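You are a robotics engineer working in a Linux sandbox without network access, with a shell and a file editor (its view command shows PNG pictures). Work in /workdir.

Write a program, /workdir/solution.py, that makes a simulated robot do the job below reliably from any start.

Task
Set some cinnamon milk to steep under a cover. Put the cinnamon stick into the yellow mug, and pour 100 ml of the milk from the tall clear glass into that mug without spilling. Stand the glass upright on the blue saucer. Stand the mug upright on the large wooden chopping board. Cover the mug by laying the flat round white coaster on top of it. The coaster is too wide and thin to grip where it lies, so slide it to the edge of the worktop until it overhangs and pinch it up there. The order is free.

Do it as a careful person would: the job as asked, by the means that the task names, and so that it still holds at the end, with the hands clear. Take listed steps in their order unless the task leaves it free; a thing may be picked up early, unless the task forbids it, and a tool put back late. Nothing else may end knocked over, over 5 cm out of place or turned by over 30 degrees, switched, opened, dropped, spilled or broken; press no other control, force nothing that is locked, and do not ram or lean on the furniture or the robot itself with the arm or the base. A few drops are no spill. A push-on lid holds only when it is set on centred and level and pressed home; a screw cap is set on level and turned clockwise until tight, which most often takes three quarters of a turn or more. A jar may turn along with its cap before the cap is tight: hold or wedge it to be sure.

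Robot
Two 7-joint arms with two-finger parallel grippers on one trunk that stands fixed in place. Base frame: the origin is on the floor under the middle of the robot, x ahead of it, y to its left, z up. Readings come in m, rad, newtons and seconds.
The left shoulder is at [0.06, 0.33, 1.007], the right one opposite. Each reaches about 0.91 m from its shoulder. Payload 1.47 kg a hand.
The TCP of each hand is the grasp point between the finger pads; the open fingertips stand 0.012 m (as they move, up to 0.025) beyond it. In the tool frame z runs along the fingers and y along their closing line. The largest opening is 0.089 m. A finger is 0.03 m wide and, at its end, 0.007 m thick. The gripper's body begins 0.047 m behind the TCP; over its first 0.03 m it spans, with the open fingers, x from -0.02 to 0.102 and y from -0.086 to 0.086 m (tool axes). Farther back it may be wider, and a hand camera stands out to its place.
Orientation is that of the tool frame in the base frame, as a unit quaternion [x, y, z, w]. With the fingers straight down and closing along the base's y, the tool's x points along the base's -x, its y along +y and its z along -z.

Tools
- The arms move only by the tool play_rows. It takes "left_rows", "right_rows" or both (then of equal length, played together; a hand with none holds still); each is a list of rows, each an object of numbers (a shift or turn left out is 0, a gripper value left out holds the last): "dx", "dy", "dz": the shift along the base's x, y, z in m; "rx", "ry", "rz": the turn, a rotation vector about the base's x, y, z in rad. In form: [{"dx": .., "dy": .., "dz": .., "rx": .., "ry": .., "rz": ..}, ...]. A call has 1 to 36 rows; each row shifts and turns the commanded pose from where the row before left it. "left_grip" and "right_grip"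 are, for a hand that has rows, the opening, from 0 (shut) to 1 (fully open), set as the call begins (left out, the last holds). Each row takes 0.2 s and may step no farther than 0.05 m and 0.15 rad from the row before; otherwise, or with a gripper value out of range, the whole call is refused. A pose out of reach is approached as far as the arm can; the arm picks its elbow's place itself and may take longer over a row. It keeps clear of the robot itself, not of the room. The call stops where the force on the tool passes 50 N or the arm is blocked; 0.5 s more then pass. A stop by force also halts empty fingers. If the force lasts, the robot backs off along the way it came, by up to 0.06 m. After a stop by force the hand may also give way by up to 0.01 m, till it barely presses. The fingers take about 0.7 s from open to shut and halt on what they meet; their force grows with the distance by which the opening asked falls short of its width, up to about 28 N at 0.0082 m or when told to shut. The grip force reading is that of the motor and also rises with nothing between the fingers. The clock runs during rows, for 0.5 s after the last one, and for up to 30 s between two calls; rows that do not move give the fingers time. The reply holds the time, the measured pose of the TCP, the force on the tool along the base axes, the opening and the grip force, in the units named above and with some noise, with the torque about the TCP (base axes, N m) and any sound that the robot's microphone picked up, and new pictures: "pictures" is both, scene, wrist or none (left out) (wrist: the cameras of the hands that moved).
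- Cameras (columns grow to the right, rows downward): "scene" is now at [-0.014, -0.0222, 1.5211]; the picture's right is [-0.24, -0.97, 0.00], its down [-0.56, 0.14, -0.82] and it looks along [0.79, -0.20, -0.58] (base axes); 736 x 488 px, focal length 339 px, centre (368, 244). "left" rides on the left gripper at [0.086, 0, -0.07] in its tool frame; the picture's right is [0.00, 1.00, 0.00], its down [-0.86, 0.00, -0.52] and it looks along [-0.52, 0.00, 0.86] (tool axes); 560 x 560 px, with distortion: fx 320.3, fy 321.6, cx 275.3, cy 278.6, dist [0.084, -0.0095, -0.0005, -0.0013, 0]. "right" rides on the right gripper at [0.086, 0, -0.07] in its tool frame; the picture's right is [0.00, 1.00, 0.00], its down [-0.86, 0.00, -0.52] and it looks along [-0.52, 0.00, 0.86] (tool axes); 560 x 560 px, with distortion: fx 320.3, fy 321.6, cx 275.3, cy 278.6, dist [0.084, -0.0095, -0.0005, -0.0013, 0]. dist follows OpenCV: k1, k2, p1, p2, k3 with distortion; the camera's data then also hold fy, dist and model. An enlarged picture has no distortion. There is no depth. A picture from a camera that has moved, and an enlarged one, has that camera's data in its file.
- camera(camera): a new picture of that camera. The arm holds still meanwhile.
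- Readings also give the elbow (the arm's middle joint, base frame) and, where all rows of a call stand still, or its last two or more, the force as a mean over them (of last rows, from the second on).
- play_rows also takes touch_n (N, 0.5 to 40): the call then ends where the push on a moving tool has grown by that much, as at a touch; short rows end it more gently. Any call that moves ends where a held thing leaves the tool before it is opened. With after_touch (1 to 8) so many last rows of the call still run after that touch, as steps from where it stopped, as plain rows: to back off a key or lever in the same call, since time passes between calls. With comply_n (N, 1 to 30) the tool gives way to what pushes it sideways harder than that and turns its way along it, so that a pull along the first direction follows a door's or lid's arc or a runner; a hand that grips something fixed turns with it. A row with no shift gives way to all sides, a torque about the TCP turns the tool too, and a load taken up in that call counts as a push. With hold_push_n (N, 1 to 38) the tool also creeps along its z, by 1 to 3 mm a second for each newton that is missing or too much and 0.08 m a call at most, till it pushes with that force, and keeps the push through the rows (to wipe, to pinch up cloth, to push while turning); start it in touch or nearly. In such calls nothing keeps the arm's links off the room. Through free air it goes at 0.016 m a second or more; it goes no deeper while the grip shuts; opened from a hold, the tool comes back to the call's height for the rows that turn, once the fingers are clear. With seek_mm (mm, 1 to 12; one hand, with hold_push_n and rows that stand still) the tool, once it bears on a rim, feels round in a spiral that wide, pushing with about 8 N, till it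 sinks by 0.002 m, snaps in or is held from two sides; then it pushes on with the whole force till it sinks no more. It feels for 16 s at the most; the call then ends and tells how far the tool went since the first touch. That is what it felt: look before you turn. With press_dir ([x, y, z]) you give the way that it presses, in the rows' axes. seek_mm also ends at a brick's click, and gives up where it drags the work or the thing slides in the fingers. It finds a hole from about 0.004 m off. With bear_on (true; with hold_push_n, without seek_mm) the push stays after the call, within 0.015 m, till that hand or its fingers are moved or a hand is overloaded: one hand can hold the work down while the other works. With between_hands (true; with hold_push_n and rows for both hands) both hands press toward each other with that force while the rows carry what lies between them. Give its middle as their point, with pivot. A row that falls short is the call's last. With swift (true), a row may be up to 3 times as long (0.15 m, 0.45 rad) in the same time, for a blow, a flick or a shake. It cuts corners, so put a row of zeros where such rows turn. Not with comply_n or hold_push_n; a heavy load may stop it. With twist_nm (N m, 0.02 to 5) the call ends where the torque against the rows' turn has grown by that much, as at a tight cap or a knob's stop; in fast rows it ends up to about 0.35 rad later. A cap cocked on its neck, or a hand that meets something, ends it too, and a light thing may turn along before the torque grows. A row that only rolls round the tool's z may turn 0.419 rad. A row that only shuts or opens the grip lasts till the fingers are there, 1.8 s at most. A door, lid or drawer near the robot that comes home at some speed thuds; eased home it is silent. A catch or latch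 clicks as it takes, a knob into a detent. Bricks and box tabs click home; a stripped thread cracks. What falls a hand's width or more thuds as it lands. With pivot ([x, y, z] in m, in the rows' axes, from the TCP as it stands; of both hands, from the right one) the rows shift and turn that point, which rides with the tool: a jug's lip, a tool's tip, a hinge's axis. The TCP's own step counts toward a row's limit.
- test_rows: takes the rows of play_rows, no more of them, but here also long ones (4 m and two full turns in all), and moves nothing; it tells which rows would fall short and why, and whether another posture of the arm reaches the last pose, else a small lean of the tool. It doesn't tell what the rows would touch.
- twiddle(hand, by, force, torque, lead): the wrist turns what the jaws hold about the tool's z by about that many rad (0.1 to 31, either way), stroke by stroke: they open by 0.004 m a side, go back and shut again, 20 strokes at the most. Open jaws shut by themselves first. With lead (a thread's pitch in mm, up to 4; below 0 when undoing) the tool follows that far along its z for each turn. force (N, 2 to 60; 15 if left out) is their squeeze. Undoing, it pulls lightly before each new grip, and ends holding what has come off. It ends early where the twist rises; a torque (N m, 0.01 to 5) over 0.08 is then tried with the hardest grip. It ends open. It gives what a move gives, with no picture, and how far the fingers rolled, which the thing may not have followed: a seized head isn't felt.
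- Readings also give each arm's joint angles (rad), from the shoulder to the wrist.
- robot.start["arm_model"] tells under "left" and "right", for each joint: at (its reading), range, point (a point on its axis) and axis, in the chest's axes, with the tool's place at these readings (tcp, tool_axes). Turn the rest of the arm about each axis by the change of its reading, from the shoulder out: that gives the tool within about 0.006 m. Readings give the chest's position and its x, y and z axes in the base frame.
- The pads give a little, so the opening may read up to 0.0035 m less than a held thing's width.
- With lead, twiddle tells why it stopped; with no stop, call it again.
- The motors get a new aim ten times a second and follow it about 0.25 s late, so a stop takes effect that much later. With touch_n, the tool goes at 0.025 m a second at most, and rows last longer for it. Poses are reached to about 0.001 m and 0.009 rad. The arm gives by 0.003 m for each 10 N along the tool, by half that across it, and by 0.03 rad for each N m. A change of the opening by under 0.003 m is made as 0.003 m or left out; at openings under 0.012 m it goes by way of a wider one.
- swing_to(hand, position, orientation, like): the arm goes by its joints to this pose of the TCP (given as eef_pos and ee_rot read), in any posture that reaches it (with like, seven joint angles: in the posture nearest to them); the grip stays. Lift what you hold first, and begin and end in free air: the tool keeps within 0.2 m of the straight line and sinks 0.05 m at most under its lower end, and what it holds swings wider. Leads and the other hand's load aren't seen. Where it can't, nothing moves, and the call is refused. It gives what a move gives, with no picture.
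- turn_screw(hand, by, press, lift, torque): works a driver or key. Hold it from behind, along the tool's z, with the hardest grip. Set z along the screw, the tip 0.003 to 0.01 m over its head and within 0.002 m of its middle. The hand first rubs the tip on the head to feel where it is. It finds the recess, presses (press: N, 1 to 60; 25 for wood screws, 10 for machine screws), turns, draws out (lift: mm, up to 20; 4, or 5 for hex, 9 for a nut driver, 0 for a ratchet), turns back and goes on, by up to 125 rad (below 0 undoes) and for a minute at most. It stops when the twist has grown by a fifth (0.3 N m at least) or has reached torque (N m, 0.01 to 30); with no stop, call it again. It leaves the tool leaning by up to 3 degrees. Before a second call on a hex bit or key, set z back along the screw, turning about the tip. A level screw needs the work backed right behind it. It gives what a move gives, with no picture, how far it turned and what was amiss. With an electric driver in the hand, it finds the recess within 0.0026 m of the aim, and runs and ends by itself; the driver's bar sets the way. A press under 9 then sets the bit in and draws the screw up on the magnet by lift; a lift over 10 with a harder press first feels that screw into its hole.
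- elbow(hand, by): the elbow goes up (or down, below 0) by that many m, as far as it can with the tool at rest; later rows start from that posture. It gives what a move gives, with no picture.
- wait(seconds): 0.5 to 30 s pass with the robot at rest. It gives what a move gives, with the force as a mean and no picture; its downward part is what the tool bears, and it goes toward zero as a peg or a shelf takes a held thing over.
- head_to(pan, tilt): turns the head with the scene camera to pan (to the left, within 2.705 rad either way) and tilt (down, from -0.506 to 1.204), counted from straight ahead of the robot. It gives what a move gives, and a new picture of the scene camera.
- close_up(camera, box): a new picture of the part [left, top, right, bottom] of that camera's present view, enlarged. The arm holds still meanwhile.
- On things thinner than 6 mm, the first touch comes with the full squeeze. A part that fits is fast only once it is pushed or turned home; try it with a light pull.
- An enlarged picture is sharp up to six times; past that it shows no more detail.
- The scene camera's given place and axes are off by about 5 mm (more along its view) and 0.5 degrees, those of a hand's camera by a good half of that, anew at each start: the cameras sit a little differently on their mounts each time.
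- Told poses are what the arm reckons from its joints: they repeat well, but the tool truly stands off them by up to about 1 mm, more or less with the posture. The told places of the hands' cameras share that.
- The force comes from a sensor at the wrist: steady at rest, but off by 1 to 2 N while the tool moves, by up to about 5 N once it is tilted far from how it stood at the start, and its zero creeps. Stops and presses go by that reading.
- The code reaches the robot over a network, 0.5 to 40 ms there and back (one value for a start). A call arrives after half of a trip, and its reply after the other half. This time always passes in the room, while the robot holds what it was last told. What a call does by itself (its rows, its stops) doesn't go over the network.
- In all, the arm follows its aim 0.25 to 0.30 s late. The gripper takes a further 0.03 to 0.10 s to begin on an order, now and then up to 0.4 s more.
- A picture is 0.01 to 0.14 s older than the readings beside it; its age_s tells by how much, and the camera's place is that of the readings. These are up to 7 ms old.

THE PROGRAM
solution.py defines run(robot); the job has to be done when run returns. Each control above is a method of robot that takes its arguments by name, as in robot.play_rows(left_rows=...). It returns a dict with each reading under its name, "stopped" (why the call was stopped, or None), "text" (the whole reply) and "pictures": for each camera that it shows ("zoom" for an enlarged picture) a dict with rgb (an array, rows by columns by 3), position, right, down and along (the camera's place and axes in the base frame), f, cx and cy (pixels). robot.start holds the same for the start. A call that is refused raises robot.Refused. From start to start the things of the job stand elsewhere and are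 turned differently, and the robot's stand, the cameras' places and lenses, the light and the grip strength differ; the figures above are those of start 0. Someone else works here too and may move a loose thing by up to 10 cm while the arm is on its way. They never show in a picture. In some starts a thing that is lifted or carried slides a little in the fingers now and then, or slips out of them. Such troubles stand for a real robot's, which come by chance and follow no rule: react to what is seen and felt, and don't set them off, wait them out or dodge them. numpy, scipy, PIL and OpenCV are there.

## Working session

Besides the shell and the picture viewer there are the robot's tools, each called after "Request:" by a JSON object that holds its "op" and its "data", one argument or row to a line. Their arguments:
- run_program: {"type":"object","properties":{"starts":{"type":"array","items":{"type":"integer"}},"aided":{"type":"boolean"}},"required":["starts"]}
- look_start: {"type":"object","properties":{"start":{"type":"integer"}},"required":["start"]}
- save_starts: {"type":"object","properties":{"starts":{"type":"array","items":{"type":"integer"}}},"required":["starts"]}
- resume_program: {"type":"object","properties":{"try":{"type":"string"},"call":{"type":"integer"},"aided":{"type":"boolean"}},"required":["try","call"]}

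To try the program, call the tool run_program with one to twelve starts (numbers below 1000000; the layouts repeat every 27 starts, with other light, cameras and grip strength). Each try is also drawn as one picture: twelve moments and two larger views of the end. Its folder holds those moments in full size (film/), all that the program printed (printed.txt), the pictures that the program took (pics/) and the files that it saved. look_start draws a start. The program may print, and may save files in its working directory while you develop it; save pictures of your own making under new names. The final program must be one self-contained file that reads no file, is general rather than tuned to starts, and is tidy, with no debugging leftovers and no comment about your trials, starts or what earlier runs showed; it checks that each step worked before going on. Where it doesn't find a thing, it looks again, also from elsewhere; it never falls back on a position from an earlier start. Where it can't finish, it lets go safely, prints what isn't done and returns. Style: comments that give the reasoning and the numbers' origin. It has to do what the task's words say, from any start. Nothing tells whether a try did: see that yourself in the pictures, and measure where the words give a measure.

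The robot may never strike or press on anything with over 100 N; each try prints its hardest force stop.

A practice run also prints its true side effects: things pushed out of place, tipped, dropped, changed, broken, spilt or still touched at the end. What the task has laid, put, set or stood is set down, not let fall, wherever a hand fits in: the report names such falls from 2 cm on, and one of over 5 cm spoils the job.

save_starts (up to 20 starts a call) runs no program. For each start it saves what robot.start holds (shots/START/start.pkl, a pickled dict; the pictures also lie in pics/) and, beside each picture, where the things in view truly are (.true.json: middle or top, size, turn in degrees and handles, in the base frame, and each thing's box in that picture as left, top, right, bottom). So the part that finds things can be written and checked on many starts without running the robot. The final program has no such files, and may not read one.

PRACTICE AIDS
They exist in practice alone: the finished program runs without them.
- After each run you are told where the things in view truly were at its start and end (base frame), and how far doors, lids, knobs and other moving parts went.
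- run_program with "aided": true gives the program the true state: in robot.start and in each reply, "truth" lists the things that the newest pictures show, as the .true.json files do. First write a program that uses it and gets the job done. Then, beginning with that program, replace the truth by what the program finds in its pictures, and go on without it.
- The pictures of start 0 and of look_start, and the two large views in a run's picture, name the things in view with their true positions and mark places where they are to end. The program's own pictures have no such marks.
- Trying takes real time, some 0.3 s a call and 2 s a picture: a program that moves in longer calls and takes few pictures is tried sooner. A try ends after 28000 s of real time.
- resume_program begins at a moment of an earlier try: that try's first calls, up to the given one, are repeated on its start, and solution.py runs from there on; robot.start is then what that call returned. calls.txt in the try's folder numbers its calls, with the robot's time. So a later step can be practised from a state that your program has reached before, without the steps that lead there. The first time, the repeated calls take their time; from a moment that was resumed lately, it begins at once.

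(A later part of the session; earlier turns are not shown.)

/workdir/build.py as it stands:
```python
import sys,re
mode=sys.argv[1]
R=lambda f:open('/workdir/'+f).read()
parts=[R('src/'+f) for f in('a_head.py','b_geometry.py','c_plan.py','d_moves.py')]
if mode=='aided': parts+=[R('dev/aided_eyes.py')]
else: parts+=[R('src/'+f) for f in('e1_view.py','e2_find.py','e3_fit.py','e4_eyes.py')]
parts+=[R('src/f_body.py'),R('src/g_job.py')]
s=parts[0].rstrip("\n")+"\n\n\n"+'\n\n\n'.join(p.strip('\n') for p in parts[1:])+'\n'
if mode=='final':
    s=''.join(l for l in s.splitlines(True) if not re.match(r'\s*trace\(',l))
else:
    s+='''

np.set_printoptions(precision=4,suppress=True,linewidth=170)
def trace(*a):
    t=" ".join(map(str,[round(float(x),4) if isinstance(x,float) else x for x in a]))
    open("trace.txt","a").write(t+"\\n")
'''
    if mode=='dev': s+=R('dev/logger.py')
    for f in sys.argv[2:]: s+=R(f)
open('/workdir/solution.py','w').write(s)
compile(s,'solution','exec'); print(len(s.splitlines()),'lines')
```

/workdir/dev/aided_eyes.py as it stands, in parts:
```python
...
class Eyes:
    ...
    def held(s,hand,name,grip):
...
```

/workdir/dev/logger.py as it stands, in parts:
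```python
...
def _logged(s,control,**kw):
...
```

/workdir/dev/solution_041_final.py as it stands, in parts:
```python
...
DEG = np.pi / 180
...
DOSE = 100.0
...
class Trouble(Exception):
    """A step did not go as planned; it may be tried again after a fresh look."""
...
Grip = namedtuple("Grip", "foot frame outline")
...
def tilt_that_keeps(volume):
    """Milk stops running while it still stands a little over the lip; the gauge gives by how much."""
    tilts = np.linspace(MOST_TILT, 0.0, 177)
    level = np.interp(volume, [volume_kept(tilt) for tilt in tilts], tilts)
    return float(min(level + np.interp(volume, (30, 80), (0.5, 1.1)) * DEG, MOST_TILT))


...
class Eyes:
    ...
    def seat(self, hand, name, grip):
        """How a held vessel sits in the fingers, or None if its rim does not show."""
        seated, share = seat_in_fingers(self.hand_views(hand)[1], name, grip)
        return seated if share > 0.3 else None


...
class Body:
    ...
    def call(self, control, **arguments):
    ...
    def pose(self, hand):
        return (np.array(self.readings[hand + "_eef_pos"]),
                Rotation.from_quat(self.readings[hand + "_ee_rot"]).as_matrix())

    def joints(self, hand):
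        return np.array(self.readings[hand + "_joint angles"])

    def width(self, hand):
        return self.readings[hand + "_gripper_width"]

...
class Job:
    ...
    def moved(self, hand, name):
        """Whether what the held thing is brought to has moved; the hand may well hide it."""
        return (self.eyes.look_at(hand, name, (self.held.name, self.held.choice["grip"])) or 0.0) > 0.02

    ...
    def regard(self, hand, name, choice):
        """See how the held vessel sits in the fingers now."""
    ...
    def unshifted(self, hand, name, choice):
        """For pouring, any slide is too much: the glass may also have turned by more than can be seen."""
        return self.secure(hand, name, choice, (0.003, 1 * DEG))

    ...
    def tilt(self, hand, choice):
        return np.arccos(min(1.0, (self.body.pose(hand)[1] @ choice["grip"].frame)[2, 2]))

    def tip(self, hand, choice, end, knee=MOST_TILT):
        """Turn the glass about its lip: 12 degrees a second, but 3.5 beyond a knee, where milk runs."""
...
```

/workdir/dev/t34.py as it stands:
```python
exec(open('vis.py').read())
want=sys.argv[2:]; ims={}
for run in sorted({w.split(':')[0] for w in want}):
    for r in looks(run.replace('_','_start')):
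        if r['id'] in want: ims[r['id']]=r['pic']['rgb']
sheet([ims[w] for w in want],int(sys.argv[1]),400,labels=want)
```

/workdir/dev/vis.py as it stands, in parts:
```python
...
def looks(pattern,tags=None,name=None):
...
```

```bash
cd /workdir/dev; export OMP_NUM_THREADS=1; python t72.py | tail -48; python t34.py 3 042_172:26 042_172:29 042_172:31 042_172:33 042_172:34 042_172:39; grep -n "" ../runs/042_start172/moves.txt | awk '$2>170 && $2<210' | cut -c1-260
```

```text
040_start109 left [ 72.823  -45.       0.0266   0.0568  23.1      0.0003   2.7382   0.       0.0006]
034_start118 left [ 66.2757 -45.      -0.0879   0.0592  28.3      0.0002   2.8662   0.       0.0022]
038_start146 left [ 61.638  -28.      -0.0756   0.0585  22.1      0.0003   2.9475   0.       0.0022]
039_start156 right [ 29.4056 -28.      -0.1575   0.0593  27.8      0.0004   3.6071   0.       0.0021]
040_start157 left [ 44.171  -45.      -0.0835   0.0589  28.5      0.0002   3.6272   0.       0.0005]
040_start143 left [76.5345 45.      0.3567  0.0584 27.1     0.0005  3.6538  0.      0.0012]
s/031_start5 left [ 84.6474 -45.       0.1626   0.0569  22.9      0.0009   3.6731   0.       0.0024]
037_start133 left [ 60.1237 -28.       0.1117   0.0591  28.1      0.0002   3.7792   0.       0.0032]
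036_start129 right [ 81.7352 -28.      -0.0376   0.0587  27.9      0.0003   3.8115   0.       0.0018]
038_start137 left [ 44.8377 -28.      -0.0116   0.0575  24.6      0.0003   3.8907   0.       0.0013]
038_start149 left [ 61.0133 -28.       0.1164   0.0584  26.7      0.0004   3.9461   0.       0.0025]
039_start151 left [ 53.1604 -28.      -0.141    0.0589  27.7      0.0002   4.0178   0.       0.0028]
/032_start15 left [ 71.1964 -28.       0.0813   0.0592  27.8      0.0004   4.0714   0.       0.0011]
040_start128 left [ 79.3588 -45.      -0.1866   0.0591  27.7      0.0002   4.1201   0.       0.0016]
037_start137 left [ 44.9332 -28.      -0.0497   0.0585  27.5      0.0002   4.2108   0.8557   0.0013]
040_start148 left [ 84.2304 -45.      -0.1122   0.0583  22.5      0.0004   4.9513   0.       0.003 ]
/032_start16 left [ 80.1653 -28.      -0.0555   0.0593  28.1      0.0002   5.0146   0.       0.0008]
036_start122 left [ 86.4765 -28.       0.2246   0.0583  27.4      0.0001   5.5777   0.       0.0022]
042_start163 left [53.7604 28.      0.4946  0.0595 28.2     0.0002  5.7069  0.      0.0012]
037_start134 left [ 38.7074 -45.      -0.2364   0.0577  21.4      0.002    5.8311  -4.7492   0.0023]
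039_start148 left [ 84.1236 -28.      -0.0459   0.0576  19.5      0.0004   6.1118   0.       0.0031]
039_start152 left [ 35.0298 -45.       0.3037   0.0592  22.3      0.0001   6.2106   0.       0.001 ]
039_start157 left [ 44.2425 -28.      -0.1415   0.0573  23.5      0.0004   6.7337   0.       0.0009]
/033_start23 right [ 44.1496 -28.      -0.1808   0.0589  19.5      0.0001   6.8539   0.       0.0011]
038_start143 left [76.9955 28.      0.1175  0.0596 27.9     0.0006  7.0734  0.      0.0016]
039_start143 left [76.6973 28.     -0.0097  0.0596 27.8     0.0003  7.0744  0.      0.0013]
042_start161 left [ 49.6144 -45.      -0.0316   0.0569  23.8      0.0064   7.136   -2.0812   0.0025]
039_start153 right [ 47.0073 -28.       0.241    0.0581  24.2      0.0011   7.6488   0.8215   0.0012]
034_start109 left [74.314  58.      0.223   0.0591 27.6     0.0004  7.8752  0.      0.0004]
/033_start26 left [ 84.2434 -45.       0.2483   0.0573  22.5      0.       7.8964   1.232    0.0016]
038_start148 left [ 84.321  -28.       0.2896   0.0576  19.2      0.0008   8.7441   0.       0.0034]
/031_start12 left [ 54.5816 -45.       0.2286   0.0567  22.3      0.       9.1624  -0.7153   0.0018]
/031_start18 right [ 72.8318 -28.      -0.2182   0.0564  24.1      0.       9.4155   0.       0.002 ]
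042_start166 left [ 60.7641 -28.       0.3084   0.059   23.8      0.0003   9.8485  -3.137    0.0006]
039_start160 left [ 52.8305 -28.       0.3638   0.0592  27.4      0.0002  11.3331   0.       0.0018]
042_start172 left [ 70.5784 -45.       0.2818   0.0592  26.2      0.0005  18.1427   0.       0.0012]
95 1.2410210526315801 4.9436053067391965
keep 0.18
slant 0.09
dtilt 0.38
width 0.09
force -0.04
slid -0.22
err 1.0
dg -0.11
stood 0.06
abs slant -0.0021820908917414704
[ 1.1906  0.0473  9.4328  0.4244 -0.0042] 4.497158201984273
58:86 172.9 play_rows left advance/pour_milk/convey/feel [0.7983, 0.217, 1.0242] [-0.182, 0.592, 0.208, 1.471, 1.417, 0.792, -1.909] [0.1, 0.1, -4.0] 0.058 25.8 None
59:87 176.2 play_rows left advance/pour_milk/convey/feel [0.8324, 0.1576, 1.0245] [-0.087, 0.805, 0.197, 1.145, 1.262, 0.874, -1.763] [0.1, 0.2, -3.9] 0.058 25.1 None
60:90 181.8 play_rows left pour_milk/pour/tip/move [0.8283, 0.1448, 1.0477] [0.36, 0.668, -0.225, 1.194, 0.499, 0.606, -1.515] [-0.1, 0.2, -3.6] 0.0576 23.6 None
61:93 189.2 play_rows left pour_milk/pour/tip/move [0.8278, 0.1442, 1.0595] [0.567, 0.689, -0.459, 1.201, 0.178, 0.569, -1.375] [0.0, 0.3, -3.0] 0.0576 23.9 None
62:94 190.5 play_rows left pour_milk/pour/tip/move [0.8284, 0.1439, 1.0603] [0.583, 0.696, -0.48, 1.196, 0.152, 0.571, -1.365] [0.1, 0.1, -2.6] 0.0576 23.8 None
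63:95 195.0 wait left do/work/advance/pour_milk [0.8283, 0.1438, 1.0603] [0.583, 0.696, -0.48, 1.196, 0.152, 0.571, -1.365] [0.1, 0.1, -2.4] 0.0576 23.7 None
64:96 199.4 play_rows left pour_milk/pour/tip/move [0.8281, 0.1459, 1.047] [0.374, 0.672, -0.25, 1.192, 0.52, 0.613, -1.522] [0.0, 0.3, -2.7] 0.0576 23.5 None
65:98 204.8 play_rows left pour_milk/pour/tip/move [0.8328, 0.1613, 1.026] [-0.105, 0.805, 0.22, 1.145, 1.243, 0.869, -1.761] [-0.1, 0.3, -2.1] 0.0576 23.2 None
```

View /workdir/v/a.png

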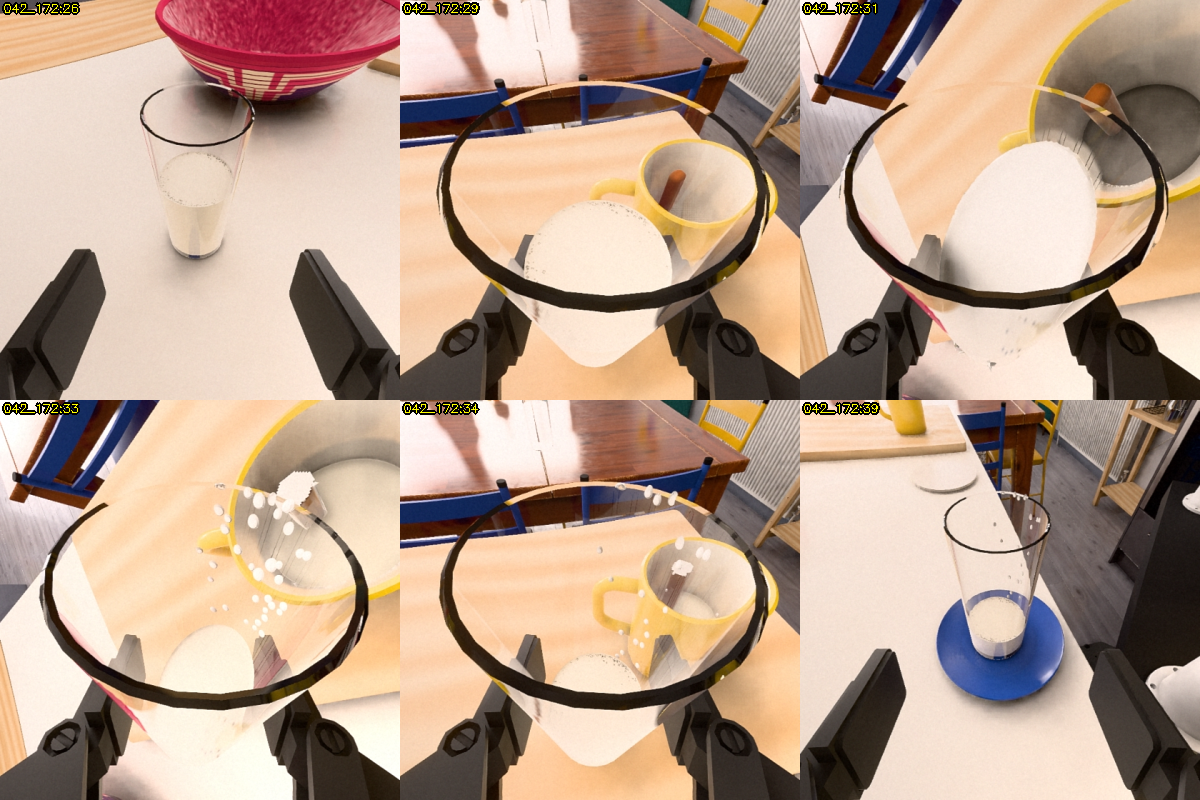

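```bash
cd /workdir/dev; ls -t | head -60 | tr '\n' ' '; echo; cat vis.py; for f in t73.py t74.py t75.py t76.py t77.py t78.py t79.py; do [ -f $f ] && { echo "--- $f"; head -c 1500 $f; }; done; cat x_spill.py
```

```text
t80.py src_041 solution_041_final.py tidy1.py src_pre_tidy t78.py t77.py e.py solution_038.py src_038 t76.py t75.py t74.py t73.py t72.py t71.py t70.py t69.py t68.py t67.py t66.py t65.py e64.py t64.py t63.py logger.py e63.py t62.py e62.py t61.py e61.py solution_034.py t60.py summ.sh e54.py held.pkl t54.py e53.py t59.py e52.py t58.py t57.py t56.py t55.py t53.py e51.py t52.py t51.py t50.py e50.py t44.py t43.pkl t43.py ps0a.txt ps0b.txt plansim.py x_touch.py t42.py t41.py t40.py 
import sys,pickle,glob,time,numpy as np
import os
files=['a_head.py','b_geometry.py','c_plan.py','d_moves.py']+sorted(f for f in os.listdir('/workdir/src') if f.startswith('e') and f.endswith('.py'))
for f in files: exec(compile(open('/workdir/src/'+f).read(),'/workdir/src/'+f,'exec'))
np.set_printoptions(precision=4,suppress=True,linewidth=170)
def trace(*a): pass
NAMES={'board':'large chopping board','mug':'yellow mug','glass':'tall glass','saucer':'saucer','coaster':'coaster','stick':'cinnamon stick'}
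def true_things(truth):
    out={}
    for t in truth or []:
        for n,k in NAMES.items():
            if t['name']==k:
                y=np.radians(t['yaw'])
                if n=='board': c=at_height(t.get('top',t.get('centre')),TOP)
                else:
                    c=np.array(t['centre'],float); c[2]-=t['size'][2]/2
                    if n=='mug': c-=0.0175*heading(y)
                out[n]=Thing(c,y)
    return out
def looks(pattern,tags=None,name=None):
    for f in sorted(glob.glob('/workdir/runs/'+pattern+'/looks.pkl')):
        with open(f,'rb') as h:
            i=0
            while True:
                try: r=pickle.load(h)
                except EOFError: break
                i+=1
                if (tags and r['tag'] not in tags) or (name and r.get('name')!=name): continue
                r['pic']['rgb']=cv2.imdecode(r['pic']['rgb'],1); r['run']=f.split('/')[-2]; r['id']=r['run'].replace('_start','_')+':%d'%i; r['T']=true_things(r['truth'])
                yield r
def sheet(ims,cols,H,out='/workdir/v/a.png',labels=None):
    o=[]
    for i,im in enumerate(ims):
        im=np.clip(im,0,255).astype(np.uint8)
        if im.ndim==2: im=np.dstack([im]*3)
        s=H/im.shape[0]; im=np.ascontiguousarray(cv2.resize(im,(int(im.shape[1]*s),H),interpolation=cv2.INTER_AREA if s<1 else cv2.INTER_CUBIC)[...,::-1])
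        if labels: cv2.putText(im,str(labels[i]),(3,12),0,0.4,(0,0,0),3);cv2.putText(im,str(labels[i]),(3,12),0,0.4,(0,255,255),1)
        o.append(im)
    rows=[np.hstack(o[i:i+cols]) for i in range(0,len(o),cols)]; W=max(r.shape[1] for r in rows)
    cv2.imwrite(out,np.vstack([np.pad(r,((0,0),(0,W-r.shape[1]),(0,0))) for r in rows]))
L=pickle.load(open('/workdir/dev/layouts.pkl','rb'))
def true_scene(s):
    T=true_things(L[s%27].values()); b=T['board']; sc=Scene(b.yaw,b.foot@heading(b.yaw)-0.25); sc.middle=b.foot@sc.leftward+0.41; return sc,T
--- t73.py
exec(open('vis.py').read())
ims=[];lab=[]
for run in ('038_start148','038_start143','038_start142','038_start129','038_start147','037_start135'):
    R=[r for r in looks(run,('seat',),'glass')]
    k=max(i for i,r in enumerate(R[:8]) if 'pour' in r['stack'])
    for r in (R[k],R[k+1]): ims.append(r['pic']['rgb']); lab.append(r['id'])
sheet(ims,4,460,labels=lab)
--- t74.py
# collect knee pictures with the outcome of the pour that followed
exec(open('t40.py').read().split("if __name__")[0])
out=[]
for d in sorted(glob.glob('/workdir/runs/'+sys.argv[1])):
    try: t=open(d+'/trace.txt').read()
    except: continue
    R=None
    for m in re.finditer(r'^tilt (\S+) (\S+) keep (\S+) slant (\S+)',t,re.M):
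        end,act,keep,slant=map(float,m.groups())
        before=t[:m.start()]; after=t[m.end():]; n=re.search(r'^tilt',after,re.M); after=after[:n.start()] if n else after
        g=[(float(a),float(b)) for a,b in re.findall(r'^gauge (\S+) (\S+)',after,re.M) if float(b)>.48]
        if not g: continue
        gs=[float(a) for a,b in re.findall(r'^gauge (\S+) (\S+)',before,re.M) if float(b)>.48]
        s=re.search(r'seat glass \S+ \[(.*?)\] (\S+)',after); slid=np.array(list(map(float,s.group(1).split())))
        k=int(re.findall(r'^PIC (\d+) \w+ \S*pour/unshifted',before,re.M)[-1])
        R=R or list(looks(d.split('/')[-1])); r=R[k-1]
        k2=int(re.findall(r'^PIC (\d+) ',after,re.M)[0])
        out.append(dict(r=r,r2=R[k2-1],r3=R[k2],r0=[q for q in R[:k-1] if q['tag']=='seat'][-1],end=end,act=act,keep=keep,slant=slant,V0=gs[-1],V1=g[0][0],slid=slid))
pickle.dump(out,open(sys.argv[2],'wb')); print(len(out))
--- t75.py
exec(open('t40.py').read().split("if __name__")[0])
D=pickle.load(open('/tmp/k1.pkl','rb'))+pickle.load(open('/tmp/k2.pkl','rb'))
def level_at(volume,tilt):
    levels=np.linspace(-0.05,GLASS_HEIGHT,60)
    return float(np.interp(volume,[volume_under(l,tilt) for l in levels],levels))
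def tilt_seen(view,grip,up,volume,half=50):
    up=up@grip.frame; told=np.arccos(up[2]); toward=bearing(-up)
    angles=toward+np.linspace(-half,half,60)*DEG
    tilts=told+np.arange(-6,6,0.1)*DEG
    ls=np.interp(tilts,tilts[::17],[level_at(volume,t) for t in tilts[::17]])
    lines=[]
    for t,l in zip(tilts,ls):
        z=np.full(len(angles),l)
        for _ in range(4): z=l+bore(z)*np.tan(t)*np.cos(angles-toward)
        lines.append(np.column_stack([bore(z)*np.cos(angles),bore(z)*np.sin(angles),z]))
    lines=np.array(lines)@grip.frame.T+grip.foot
    found,match=best_line(view,lines[:,None],tilts)
    return found-told,match,lines[np.argmin(np.abs(tilts-found))],lines[60],told
if __name__=='__main__':
  rows=[];ims=[];lab=[]
  for d in D:
    r=d['r']; e=eyes_for(r); view,near=e.hand_views(r['cam']); grip,share=seat_in_fingers(near,'glass',Grip(*r['grip']))
    up=r['poses'][r['cam']][1][2]
    dl,match,line,nom,told=tilt_seen(near,grip,up,d['V0'])
    err=d['keep']-d['V1']
    rows.append((dl/DEG,match,err,d['act']-d['end'],np.linalg.norm(d['slid']),told/DEG,d['V0'],d['keep'],d['slant'],d['slid'][0]))
    print(r['id'],np.round(rows[-1],3))
    im=np.ascontiguousarray(near.rgb.astype(np.u--- t76.py
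exec(open('t40.py').read().split("if __name__")[0])
D=pickle.load(open('/tmp/k1.pkl','rb'))+pickle.load(open('/tmp/k2.pkl','rb'))
rows=[];cache={}
for d in D:
    r=d['r']; k=int(r['id'].split(':')[1]); h=r['cam']
    R=[]
    with open('/workdir/runs/'+r['run']+'/looks.pkl','rb') as f:
        for i in range(k): q=pickle.load(f); q['pic']=None; R.append(q)
    seats=[q for q in R if q['tag']=='seat' and 'pick_vessel' in q['stack']][-2:]
    g=Grip(*r['grip']); Rk=r['poses'][h][1]; ua=g.frame[:,2]; tilt=lambda u:np.arccos((Rk@u)[2]/np.linalg.norm(u))/DEG
    u=seats[0]['poses'][h][1][2]; uy=u*(1,0,1); ux=ua+u*(0,1,0)
    # yaw of the facets against the jaws
    T=true_things(seats[0]['truth']); yaw=(T['glass'].yaw-bearing(seats[0]['poses'][h][1][:,2]))/DEG if 'glass' in T else np.nan
    rows.append((d['keep']-d['V1'],d['act']-d['end'],tilt(uy)-tilt(ua),tilt(ux)-tilt(ua),np.linalg.norm(d['slid']),d['V0'],d['keep'],d['slant'],yaw,seats[0]['widths'][h],d['slid'][0]*1000,d['slid'][1]*1000,np.arcsin(-seats[0]['poses'][h][1][2,2])/DEG))
    print(r['id'],np.round(rows[-1],3))
a=np.array(rows); np.save('/tmp/k.npy',a); k=(a[:,4]<0.002)
for cols in ([1],[1,2],[1,2,3],[1,2,3,10],[1,2,3,10,6]):
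    X=np.c_[np.ones(k.sum()),a[k][:,cols]]; c=np.linalg.lstsq(X,a[k,0],rcond=None)[0]; print(cols,k.sum(),c,a[k,0].std(),(a[k,0]-X@c).std())
print(a[k].std(0))
--- t77.py
import numpy as np
a=np.load('/tmp/k.npy'); k=(a[:,4]<0.001)&np.isfinite(a[:,8]); a=a[k]; y=a[:,0]-6*a[:,1]; print(len(y),y.std())
for nm,phi in (('pour',a[:,8]-a[:,7]),('jaws',a[:,8])):
  res=[]
  for n in range(1,41):
    X=np.c_[np.ones(len(y)),np.cos(np.radians(n*phi)),np.sin(np.radians(n*phi))]; c=np.linalg.lstsq(X,y,rcond=None)[0]; res.append(((y-X@c).std().round(2),n,c.round(1)))
  print(nm,sorted(res,key=lambda r:r[0])[:4])
res=[]
for n in range(1,41):
    phi=a[:,8]; w=a[:,9]*1000; X=np.c_[np.ones(len(y)),np.cos(np.radians(n*phi)),np.sin(np.radians(n*phi))]; c=np.linalg.lstsq(X,w,rcond=None)[0]; res.append(((w-X@c).std().round(2),n,c.round(1)))
print('width',w.std(),sorted(res,key=lambda r:r[0])[:4])
--- t78.py
exec(open('t40.py').read().split("if __name__")[0])
D=pickle.load(open('/tmp/k1.pkl','rb'))+pickle.load(open('/tmp/k2.pkl','rb'))
rows=[]
for d in D:
    if np.linalg.norm(d['slid'])>0.001: continue
    row=[d['keep']-d['V1']-6*(d['act']-d['end'])]
    for key in('r0','r','r2','r3'):
        r=d[key]; g=Grip(*d['r']['grip']); told=np.arccos(min(1,(r['poses'][r['cam']][1]@g.frame)[2,2]))/DEG
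        t=[t for t in r['truth'] if t['name']=='tall glass']
        row.append(t[0]['tilt']-told if t else np.nan)
    rows.append(row+[d['V0'],d['keep']]); print(d['r']['id'],np.round(rows[-1],2))
a=np.array(rows); a=a[np.isfinite(a).all(1)]; print(a.mean(0),a.std(0)); print(np.corrcoef(a.T)[0])
X=np.c_[np.ones(len(a)),(a[:,2]+a[:,3])/2]; c=np.linalg.lstsq(X,a[:,0],rcond=None)[0]; print(c,(a[:,0]-X@c).std())

# experiment: pour beside the mug, so that the report tells the true dose
_tipped=Moves.tipped
def _beside(s,choice,tilt):
    mug=s.scene.things['mug']; s.scene.things['mug']=mug._replace(foot=mug.foot+s.scene.leftward*0.11*np.sign((s.scene.things['board'].foot-mug.foot)@s.scene.leftward))
    try: return _tipped(s,choice,tilt)
    finally: s.scene.things['mug']=mug
_spots=Moves.board_spots
def _fake(s):
    b=s.scene.things['board'].foot; side=np.sign((s.scene.things['glass'].foot-b)@s.scene.leftward)
    return b+UP*BOARD_HEIGHT+s.scene.leftward*side*0.1-s.scene.inward*0.08
def _tip2(s,choice,tilt):
    mug=s.scene.things['mug']; s.scene.things['mug']=mug._replace(foot=_fake(s))
    try: return _tipped(s,choice,tilt)
    finally: s.scene.things['mug']=mug
Moves.tipped=_tip2
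def run(robot):
    j=Job(robot); _job.append(j)
    for k in range(3):
        try:
            j.clear_hands(); j.survey(); j.moved=lambda *a:False
            if j.scene.filled is None or j.scene.milk==j.scene.filled: j.pour_milk()
            break
        except Trouble as t: print(t)
    print('filled',j.scene.filled,'left',j.scene.milk,'dose',j.scene.filled and j.scene.filled-j.scene.milk)
```

```bash
cd /workdir/dev; export OMP_NUM_THREADS=1; python t72.py | head -66 | cut -c1-110; python - <<'EOF'
import glob,re
for d in sorted(glob.glob('/workdir/runs/03[1-9]_start*')+glob.glob('/workdir/runs/04*_start*')):
    try: t=open(d+'/trace.txt').read()
    except: continue
    if len(re.findall(r'^tilt .* keep',t,re.M))>1:
        print(d[-12:],[l for l in t.splitlines() if l.startswith('gauge') or ' keep ' in l])
EOF
```

```text
034_start112 left [ 86.4577 -28.      -0.0756   0.0577  24.7      0.0152 -30.2069   0.       0.0007]
034_start110 left [ 76.4524 -28.       0.2583   0.0577  19.8      0.0124 -23.7838   0.       0.0013]
034_start126 right [ 31.2389 -28.       0.0357   0.0564  24.9      0.0133 -17.7798   0.       0.003 ]
s/031_start9 left [ 55.7513 -28.      -0.0256   0.0567  23.4      0.0014 -16.056    0.       0.0014]
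034_start111 left [ 67.0618 -28.      -0.2471   0.0592  28.4      0.0041 -15.9151   0.       0.0003]
037_start131 right [ 41.5078 -28.       0.2136   0.0588  26.2      0.0091 -15.7859   0.       0.003 ]
s/033_start4 left [ 48.9055 -28.      -0.2092   0.0575  24.5      0.0032 -13.8566   0.       0.0024]
037_start139 left [ 36.5014 -28.       0.0516   0.0576  25.5      0.0075 -12.391    0.       0.0032]
037_start125 left [ 54.6196 -45.      -0.1013   0.0592  23.9      0.0053  -9.731    0.       0.0019]
038_start147 left [ 43.7022 -45.       0.0349   0.0576  24.3      0.0014  -8.5313   0.       0.003 ]
037_start136 left [42.7845 28.     -0.1434  0.0596 27.8     0.0001 -8.2232  0.      0.0001]
040_start136 left [ 43.4731 -45.      -0.1493   0.0568  22.6      0.0001  -8.0876   0.       0.0001]
036_start114 right [ 78.7839 -28.       0.1875   0.0583  22.1      0.0017  -7.4308   0.2947   0.0019]
040_start121 left [ 51.5114 -58.      -0.1661   0.0588  27.3      0.0002  -7.1927   0.       0.0018]
/032_start14 left [ 36.2498 -28.       0.0009   0.0584  24.5      0.0003  -5.4027   0.       0.0011]
040_start160 left [ 50.4905 -58.      -0.3188   0.0585  27.8      0.0001  -4.6913   0.       0.0008]
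037_start132 left [ 61.2898 -28.       0.0298   0.0589  27.5      0.0012  -4.3124   0.       0.0025]
038_start142 left [ 64.1238 -28.      -0.1837   0.0593  21.4      0.0003  -3.9975   0.       0.0012]
034_start120 left [ 70.4883 -45.      -0.0645   0.0576  26.       0.0006  -3.9337   0.       0.0013]
042_start164 left [ 72.9845 -28.      -0.0296   0.0576  25.8      0.0004  -3.7726   0.       0.0016]
038_start145 left [ 73.9116 -45.       0.1864   0.0593  28.       0.0004  -3.7365   0.       0.0014]
036_start121 left [ 52.2231 -28.      -0.2388   0.0575  24.4      0.0002  -3.6867   0.       0.0017]
036_start128 left [ 79.9099 -28.      -0.2735   0.0587  28.2      0.0001  -3.5019   0.       0.0024]
036_start124 left [ 39.5976 -28.      -0.0842   0.0592  28.       0.0004  -3.4314   0.       0.0008]
034_start108 right [71.7603 28.     -0.0344  0.0591 22.      0.0075 -3.4173  0.      0.0026]
037_start135 right [81.6225 28.     -0.1886  0.0568 18.4     0.0002 -3.3208 -0.7853  0.0034]
040_start124 left [ 40.6262 -28.      -0.2835   0.0592  27.9      0.0003  -3.0735   0.       0.0008]
036_start130 left [ 44.259  -28.      -0.088    0.0571  23.1      0.0098  -2.8599   0.       0.0013]
s/032_start5 left [ 84.343  -45.      -0.0957   0.0573  23.5      0.0018  -2.7639  -0.8347   0.0036]
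036_start123 left [ 64.7128 -28.      -0.0533   0.0592  28.2      0.0002  -2.181    0.       0.0015]
/033_start21 right [ 28.9875 -28.      -0.2003   0.0588  28.3      0.0002  -2.148    0.       0.0008]
040_start142 left [ 64.7338 -58.       0.0323   0.0593  22.3      0.0002  -2.1223   0.       0.0011]
037_start138 left [ 49.9515 -28.      -0.1866   0.0592  27.5      0.0003  -1.9327   0.       0.0015]
034_start115 left [ 61.3799 -28.       0.017    0.0592  28.3      0.0003  -1.9297   0.       0.0012]
039_start159 left [ 38.1978 -28.      -0.1616   0.0585  27.4      0.0005  -1.7977   0.       0.0007]
s/033_start1 left [66.8818 28.     -0.1179  0.0576 22.6     0.004  -1.7512  0.3482  0.0022]
/033_start25 left [ 31.1966 -28.      -0.1693   0.0597  27.9      0.0001  -1.6424   0.      -0.0004]
037_start140 left [ 63.1947 -45.      -0.3766   0.0572  23.7      0.0004  -1.5906   0.       0.0013]
038_start144 left [ 81.1443 -28.       0.1111   0.0595  27.5      0.0007  -1.3696   0.       0.0016]
042_start169 left [ 85.9013 -28.       0.0237   0.0592  28.2      0.0004  -1.2473   0.       0.0023]
042_start165 left [ 56.8462 -28.      -0.3765   0.0592  28.1      0.0003  -1.2445   0.       0.0024]
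s/033_start2 left [ 32.8013 -28.      -0.0674   0.0576  25.3      0.0002  -0.6953   0.       0.0031]
/033_start22 left [ 32.4586 -28.       0.384    0.0573  23.5      0.0003  -0.5289   0.       0.0012]
034_start116 left [ 47.106  -45.       0.3278   0.0576  24.4      0.0001  -0.2365   0.       0.0011]
036_start125 left [54.6329 45.     -0.1407  0.0567 20.5     0.0006 -0.2011 -1.2127  0.0004]
036_start117 left [ 52.0886 -28.       0.1814   0.0595  28.1      0.0002  -0.163    0.       0.0002]
/032_start11 left [ 41.3504 -28.      -0.1106   0.0589  27.6      0.0007  -0.1549   0.       0.0014]
039_start158 right [ 80.4085 -28.      -0.2479   0.0588  24.8      0.0002  -0.1157   0.       0.0004]
s/033_start3 left [ 41.9536 -28.      -0.0862   0.0591  20.2      0.0003   0.0168   0.       0.0015]
038_start129 right [ 81.1179 -28.       0.1679   0.0593  27.5      0.0005   0.1513   0.       0.0011]
042_start167 left [ 56.4033 -45.       0.0199   0.0573  24.5      0.0005   0.3077   0.       0.0026]
/032_start13 left [ 29.483  -28.       0.2455   0.0572  19.9      0.0006   0.5986   0.       0.0013]
/032_start17 left [67.7747 45.      0.1397  0.0576 26.1     0.0002  0.6075  0.      0.0034]
042_start171 left [ 41.6867 -28.       0.0196   0.0597  23.5      0.0003   0.743    0.       0.0015]
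034_start113 left [ 70.2464 -45.      -0.245    0.0573  25.       0.0005   0.8099   0.       0.0027]
/033_start24 left [ 45.082  -28.      -0.1308   0.0585  20.3      0.0011   0.8496   0.       0.0024]
s/032_start6 right [ 46.584  -28.       0.013    0.0585  27.1      0.0002   0.8847   0.       0.001 ]
038_start138 left [ 50.0663 -28.       0.1621   0.0564  23.1      0.0002   0.9326  -0.2006   0.0024]
036_start119 left [ 41.711  -28.       0.0614   0.0583  26.8      0.0002   0.9998   0.       0.0007]
039_start155 left [ 31.4678 -28.       0.2572   0.0592  28.       0.0002   1.4144   0.       0.002 ]
036_start116 left [46.8722 28.      0.3691  0.0596 28.      0.0001  1.5462  0.      0.0018]
034_start127 left [ 81.8148 -28.       0.1405   0.0591  27.8      0.0003   1.9661   0.       0.0023]
s/033_start0 right [ 55.7513 -45.       0.1375   0.0588  27.6      0.0002   2.0316   0.       0.0008]
/031_start19 left [58.5054 28.      0.0557  0.0592 27.8     0.0002  2.0546  0.      0.0008]
042_start168 right [ 66.5333 -28.       0.0444   0.0584  28.3      0.0002   2.0913   0.       0.0008]
/033_start20 left [ 50.3328 -28.      -0.1308   0.0588  27.8      0.0008   2.1285   0.       0.0022]
s/031_start9 ['gauge 155.7513 0.7983', 'tilt 78.0642 78.0386 keep 55.7513 slant -28.0', 'gauge 71.8073 0.6904', 'gauge 71.1 0.7111', 'tilt 78.0642 77.7755 keep 55.7513 slant -28.0', 'gauge 53.9801 0.7605']
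s/033_start4 ['gauge 148.9055 0.6948', 'tilt 78.7274 78.5182 keep 48.9055 slant -28.0', 'gauge 62.7621 0.725', 'gauge 64.4421 0.7541', 'tilt 78.7274 78.5179 keep 48.9055 slant -28.0', 'gauge 46.3962 0.6875']
034_start110 ['gauge 176.4524 0.7814', 'tilt 75.3714 75.6297 keep 76.4524 slant -28.0', 'gauge 100.2362 0.7535', 'gauge 101.4014 0.7335', 'tilt 75.3714 75.1258 keep 76.4524 slant -28.0', 'gauge 77.0565 0.7051']
034_start111 ['gauge 167.0618 0.7801', 'tilt 76.4775 76.2304 keep 67.0618 slant -28.0', 'gauge 82.9769 0.7234', 'gauge 83.9121 0.8007', 'gauge 83.1371 0.701', 'gauge 83.4229 0.75', 'tilt 76.4775 76.7499 keep 67.0618 slant -28.0', 'gauge 62.9723 0.7244']
034_start112 ['gauge 186.4577 0.5545', 'tilt 74.1422 74.0666 keep 86.4577 slant -28.0', 'gauge 116.6646 0.7072', 'gauge 116.93 0.7395', 'tilt 74.1422 74.3367 keep 86.4577 slant -28.0', 'gauge 87.3531 0.7125']
034_start126 ['gauge 131.2389 0.688', 'tilt 81.1516 81.1873 keep 31.2389 slant -28.0', 'gauge 49.0187 0.8057', 'gauge 51.4014 0.7964', 'gauge 52.9332 0.6469', 'gauge 50.5799 0.6197', 'tilt 81.1516 80.89 keep 31.2389 slant -28.0', 'gauge 33.1429 0.8225']
036_start114 ['gauge 178.7839 0.614', 'gauge 180.0475 0.4829', 'gauge 179.0786 0.6875', 'tilt 75.1005 75.288 keep 78.7839 slant -28.0', 'gauge 86.2147 0.6875', 'gauge 87.2153 0.6923', 'tilt 75.1005 75.0344 keep 78.7839 slant -28.0', 'gauge 73.6293 0.6755']
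037_start125 ['gauge 154.6196 0.7125', 'tilt 78.0005 77.8992 keep 54.6196 slant -45.0', 'gauge 64.3506 0.6695', 'gauge 65.4584 0.6088', 'tilt 78.0005 78.0855 keep 54.6196 slant -45.0', 'gauge 52.1998 0.6229']
037_start131 ['gauge 141.5078 0.7761', 'tilt 79.7057 79.9193 keep 41.5078 slant -28.0', 'gauge 57.2937 0.7247', 'gauge 57.4384 0.7503', 'tilt 79.7057 79.8761 keep 41.5078 slant -28.0', 'gauge 40.6012 0.7745']
037_start136 ['gauge 142.7845 0.5049', 'tilt 79.534 79.3906 keep 42.7845 slant 28.0', 'gauge 51.0077 0.7563', 'gauge 50.3443 0.7775', 'tilt 79.534 79.7032 keep 42.7845 slant 28.0', 'gauge 43.0948 0.6483', 'gauge 43.5265 0.7532', 'gauge 42.6704 0.7656']
037_start139 ['gauge 136.5014 0.6935', 'tilt 80.3961 80.4477 keep 36.5014 slant -28.0', 'gauge 48.8924 0.7375', 'gauge 50.0211 0.771', 'tilt 80.3961 80.1374 keep 36.5014 slant -28.0', 'gauge 41.2529 0.7125']
038_start147 ['gauge 143.7022 0.775', 'tilt 79.4116 79.4465 keep 43.7022 slant -45.0', 'gauge 52.2335 0.6876', 'gauge 51.0486 0.7348', 'tilt 79.4116 79.2018 keep 43.7022 slant -45.0', 'gauge 46.0238 0.733']Exception ignored on flushing sys.stdout:
BrokenPipeError: [Errno 32] Broken pipe
```

```bash
cd /workdir/dev; export OMP_NUM_THREADS=1; cat t40.py | head -30; python - <<'EOF'
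exec(open('vis.py').read())
for r in looks('042_start172',('seat',),'glass'):
    t=[t for t in r['truth'] if t['name']=='tall glass']
    g=Grip(*r['grip']); told=np.arccos(min(1,(r['poses'][r['cam']][1]@g.frame)[2,2]))/DEG
    print(r['id'],round(told,2),t)
EOF
ls /tmp/k1.pkl /tmp/k2.pkl; grep -n "" ../runs/042_start172/calls.txt | sed -n 84,100p
```

```text
# replay the logged "moved" looks
exec(open('vis.py').read())
import re
class FB:
    def __init__(s,r): s.r=r
    def picture(s,h): return s.r['pic']
    def width(s,h): return s.r['widths'][h]
    def pose(s,h): return s.r['poses'][h]
def eyes_for(r):
    e=Eyes.__new__(Eyes); e.body=FB(r); e.doubts=dict(r['doubts']); e.shifts=dict(r['shifts']); h=r['cam']; p,f=r['poses'][h]
    e.mounts={h:{a:np.array(r['pic'][a])@f for a in('right','down','along')}}; e.mounts[h]['position']=(r['pic']['position']-p)@f
    e.scene=Scene(*r['edge']); e.scene.things={n:Thing(*t) for n,t in r['prior'].items()}
    e.scene.middle=true_scene(int(r['run'].split('start')[1]))[0].middle
    return e
if __name__=='__main__':
  out=[]
  def trace(*a):
    if a[0]=='  sight': out.append(a)
  for pat in sys.argv[1:]:
    milk={}
    for r in looks(pat):
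        if 'moved' not in r['stack'] or r['cam'] not in HANDS: continue
        if r['run'] not in milk:
            g=re.findall(r'^gauge (\S+) (\S+)',open('../runs/'+r['run']+'/trace.txt').read(),re.M); milk[r['run']]=next((float(a) for a,b in g if float(b)>.48),160)
        e=eyes_for(r); held=r['name']; tgt={'mug':'board','stick':'mug','coaster':'mug','glass':'saucer' if 'deliver' in r['stack'] else 'mug'}[held]
        e.scene.milk=milk[r['run']]-(100 if tgt=='saucer' else 0)
        class NoHead(Exception): pass
        def hv(p): raise NoHead
        e.head_views=hv; out.clear(); before=e.scene.things[tgt].foot
        try: ch=e.look_at(r['cam'],tgt,(held,Grip(*r['grip'])))
042_172:27 0.23 [{'name': 'tall glass', 'centre': [0.559, 0.665, 0.98], 'size': [0.064, 0.061, 0.14], 'yaw': -82.0, 'tilt': 0, 'foot_top_z': [0.91, 1.05]}]
042_172:28 0.14 [{'name': 'tall glass', 'centre': [0.559, 0.666, 0.999], 'size': [0.064, 0.061, 0.14], 'yaw': -80.0, 'tilt': 0, 'foot_top_z': [0.929, 1.07]}]
042_172:29 0.12 [{'name': 'tall glass', 'centre': [0.836, 0.15, 1.023], 'size': [0.064, 0.061, 0.14], 'yaw': -138.0, 'tilt': 1, 'foot_top_z': [0.952, 1.094]}]
042_172:31 53.33 [{'name': 'tall glass', 'centre': [0.833, 0.14, 1.041], 'size': [0.064, 0.061, 0.14], 'yaw': -151.0, 'tilt': 55, 'foot_top_z': [0.966, 1.117]}]
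042_172:33 53.27 [{'name': 'tall glass', 'centre': [0.832, 0.141, 1.041], 'size': [0.064, 0.061, 0.14], 'yaw': -151.0, 'tilt': 54, 'foot_top_z': [0.965, 1.116]}]
042_172:34 0.24 [{'name': 'tall glass', 'centre': [0.836, 0.153, 1.024], 'size': [0.064, 0.061, 0.14], 'yaw': -135.0, 'tilt': 2, 'foot_top_z': [0.953, 1.095]}]
042_172:35 0.26 [{'name': 'tall glass', 'centre': [0.419, 0.405, 1.016], 'size': [0.064, 0.061, 0.14], 'yaw': -135.0, 'tilt': 1, 'foot_top_z': [0.945, 1.086]}]
042_172:36 0.34 [{'name': 'tall glass', 'centre': [0.327, 0.462, 1.011], 'size': [0.064, 0.061, 0.14], 'yaw': -132.0, 'tilt': 0, 'foot_top_z': [0.94, 1.081]}]
/tmp/k1.pkl
/tmp/k2.pkl
84:84 157.2 s play_rows
85:85 165.0 s play_rows
86:86 172.9 s play_rows
87:87 176.2 s play_rows
88:88 176.2 s camera
89:89 176.4 s camera
90:90 181.8 s play_rows
91:91 181.8 s camera
92:92 182.0 s camera
93:93 189.2 s play_rows
94:94 190.5 s play_rows
95:95 195.0 s wait
96:96 199.4 s play_rows
97:97 199.4 s camera
98:98 204.8 s play_rows
99:99 204.8 s camera
100:100 212.8 s play_rows
```

```bash
cd /workdir; cat > dev/x_tilt.py <<'EOF'

# experiment: true tilt of the glass round each pour
def _note(s,hand,choice,tag,pic=False):
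    if pic: s.body.call('camera',camera=hand) if False else s.eyes.seat(hand,'glass',choice['grip'])
    r=s.body.readings; t=[t for t in r.get('truth') or [] if t['name']=='tall glass']
    with open('tilts.pkl','ab') as f: pickle.dump(dict(tag=tag,time=r['time_s'],told=s.tilt(hand,choice),truth=t[0] if t else None,pose=s.body.pose(hand),joints=s.body.joints(hand),grip=tuple(choice['grip']),slant=choice['slant'],azimuth=choice['azimuth'],
        force=r[hand+'_force'],torque=r[hand+'_ft_torque'],width=s.body.width(hand),ff=r[hand+'_finger_force'],pic=_logged.n if pic else None,milk=s.scene.milk,filled=s.scene.filled),f)
def _pour(self,hand,choice):
    scene=self.scene; keep=max(scene.filled-DOSE,0.0)
    knee,end=tilt_that_keeps(scene.milk)-9*DEG,tilt_that_keeps(keep)
    try:
        for k in range(7,-1,-1):
            self.tip(hand,choice,knee-k*1.37*DEG,knee); _note(self,hand,choice,'pre')
        self.unshifted(hand,'glass',choice); _note(self,hand,choice,'knee')
        if self.moved(hand,'mug'): raise Trouble('moved')
        self.tip(hand,choice,end-1.5*DEG,knee); _note(self,hand,choice,'near')
        trace("tilt",(end-1.5*DEG)/DEG,self.tilt(hand,choice)/DEG)
        self.tip(hand,choice,end,knee); _note(self,hand,choice,'end0')
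        for k in range(4):
            self.body.call('wait',seconds=1.0); _note(self,hand,choice,'end',k==3)
        trace("tilt",end/DEG,self.tilt(hand,choice)/DEG,"keep",keep,"slant",choice["slant"]/DEG)
        scene.milk=keep
        for k in range(1,9):
            self.tip(hand,choice,end-k*1.37*DEG-1*DEG,knee); _note(self,hand,choice,'post',k in (2,5))
        self.tip(hand,choice,knee,knee)
        self.regard(hand,'glass',choice)
    finally:
        if self.held: self.tip(hand,{**choice,'grip':self.held.choice['grip']},0.0,knee)
Job.pour=_pour
EOF
python build.py dev dev/x_tilt.py
```

```text
2467 lines
```

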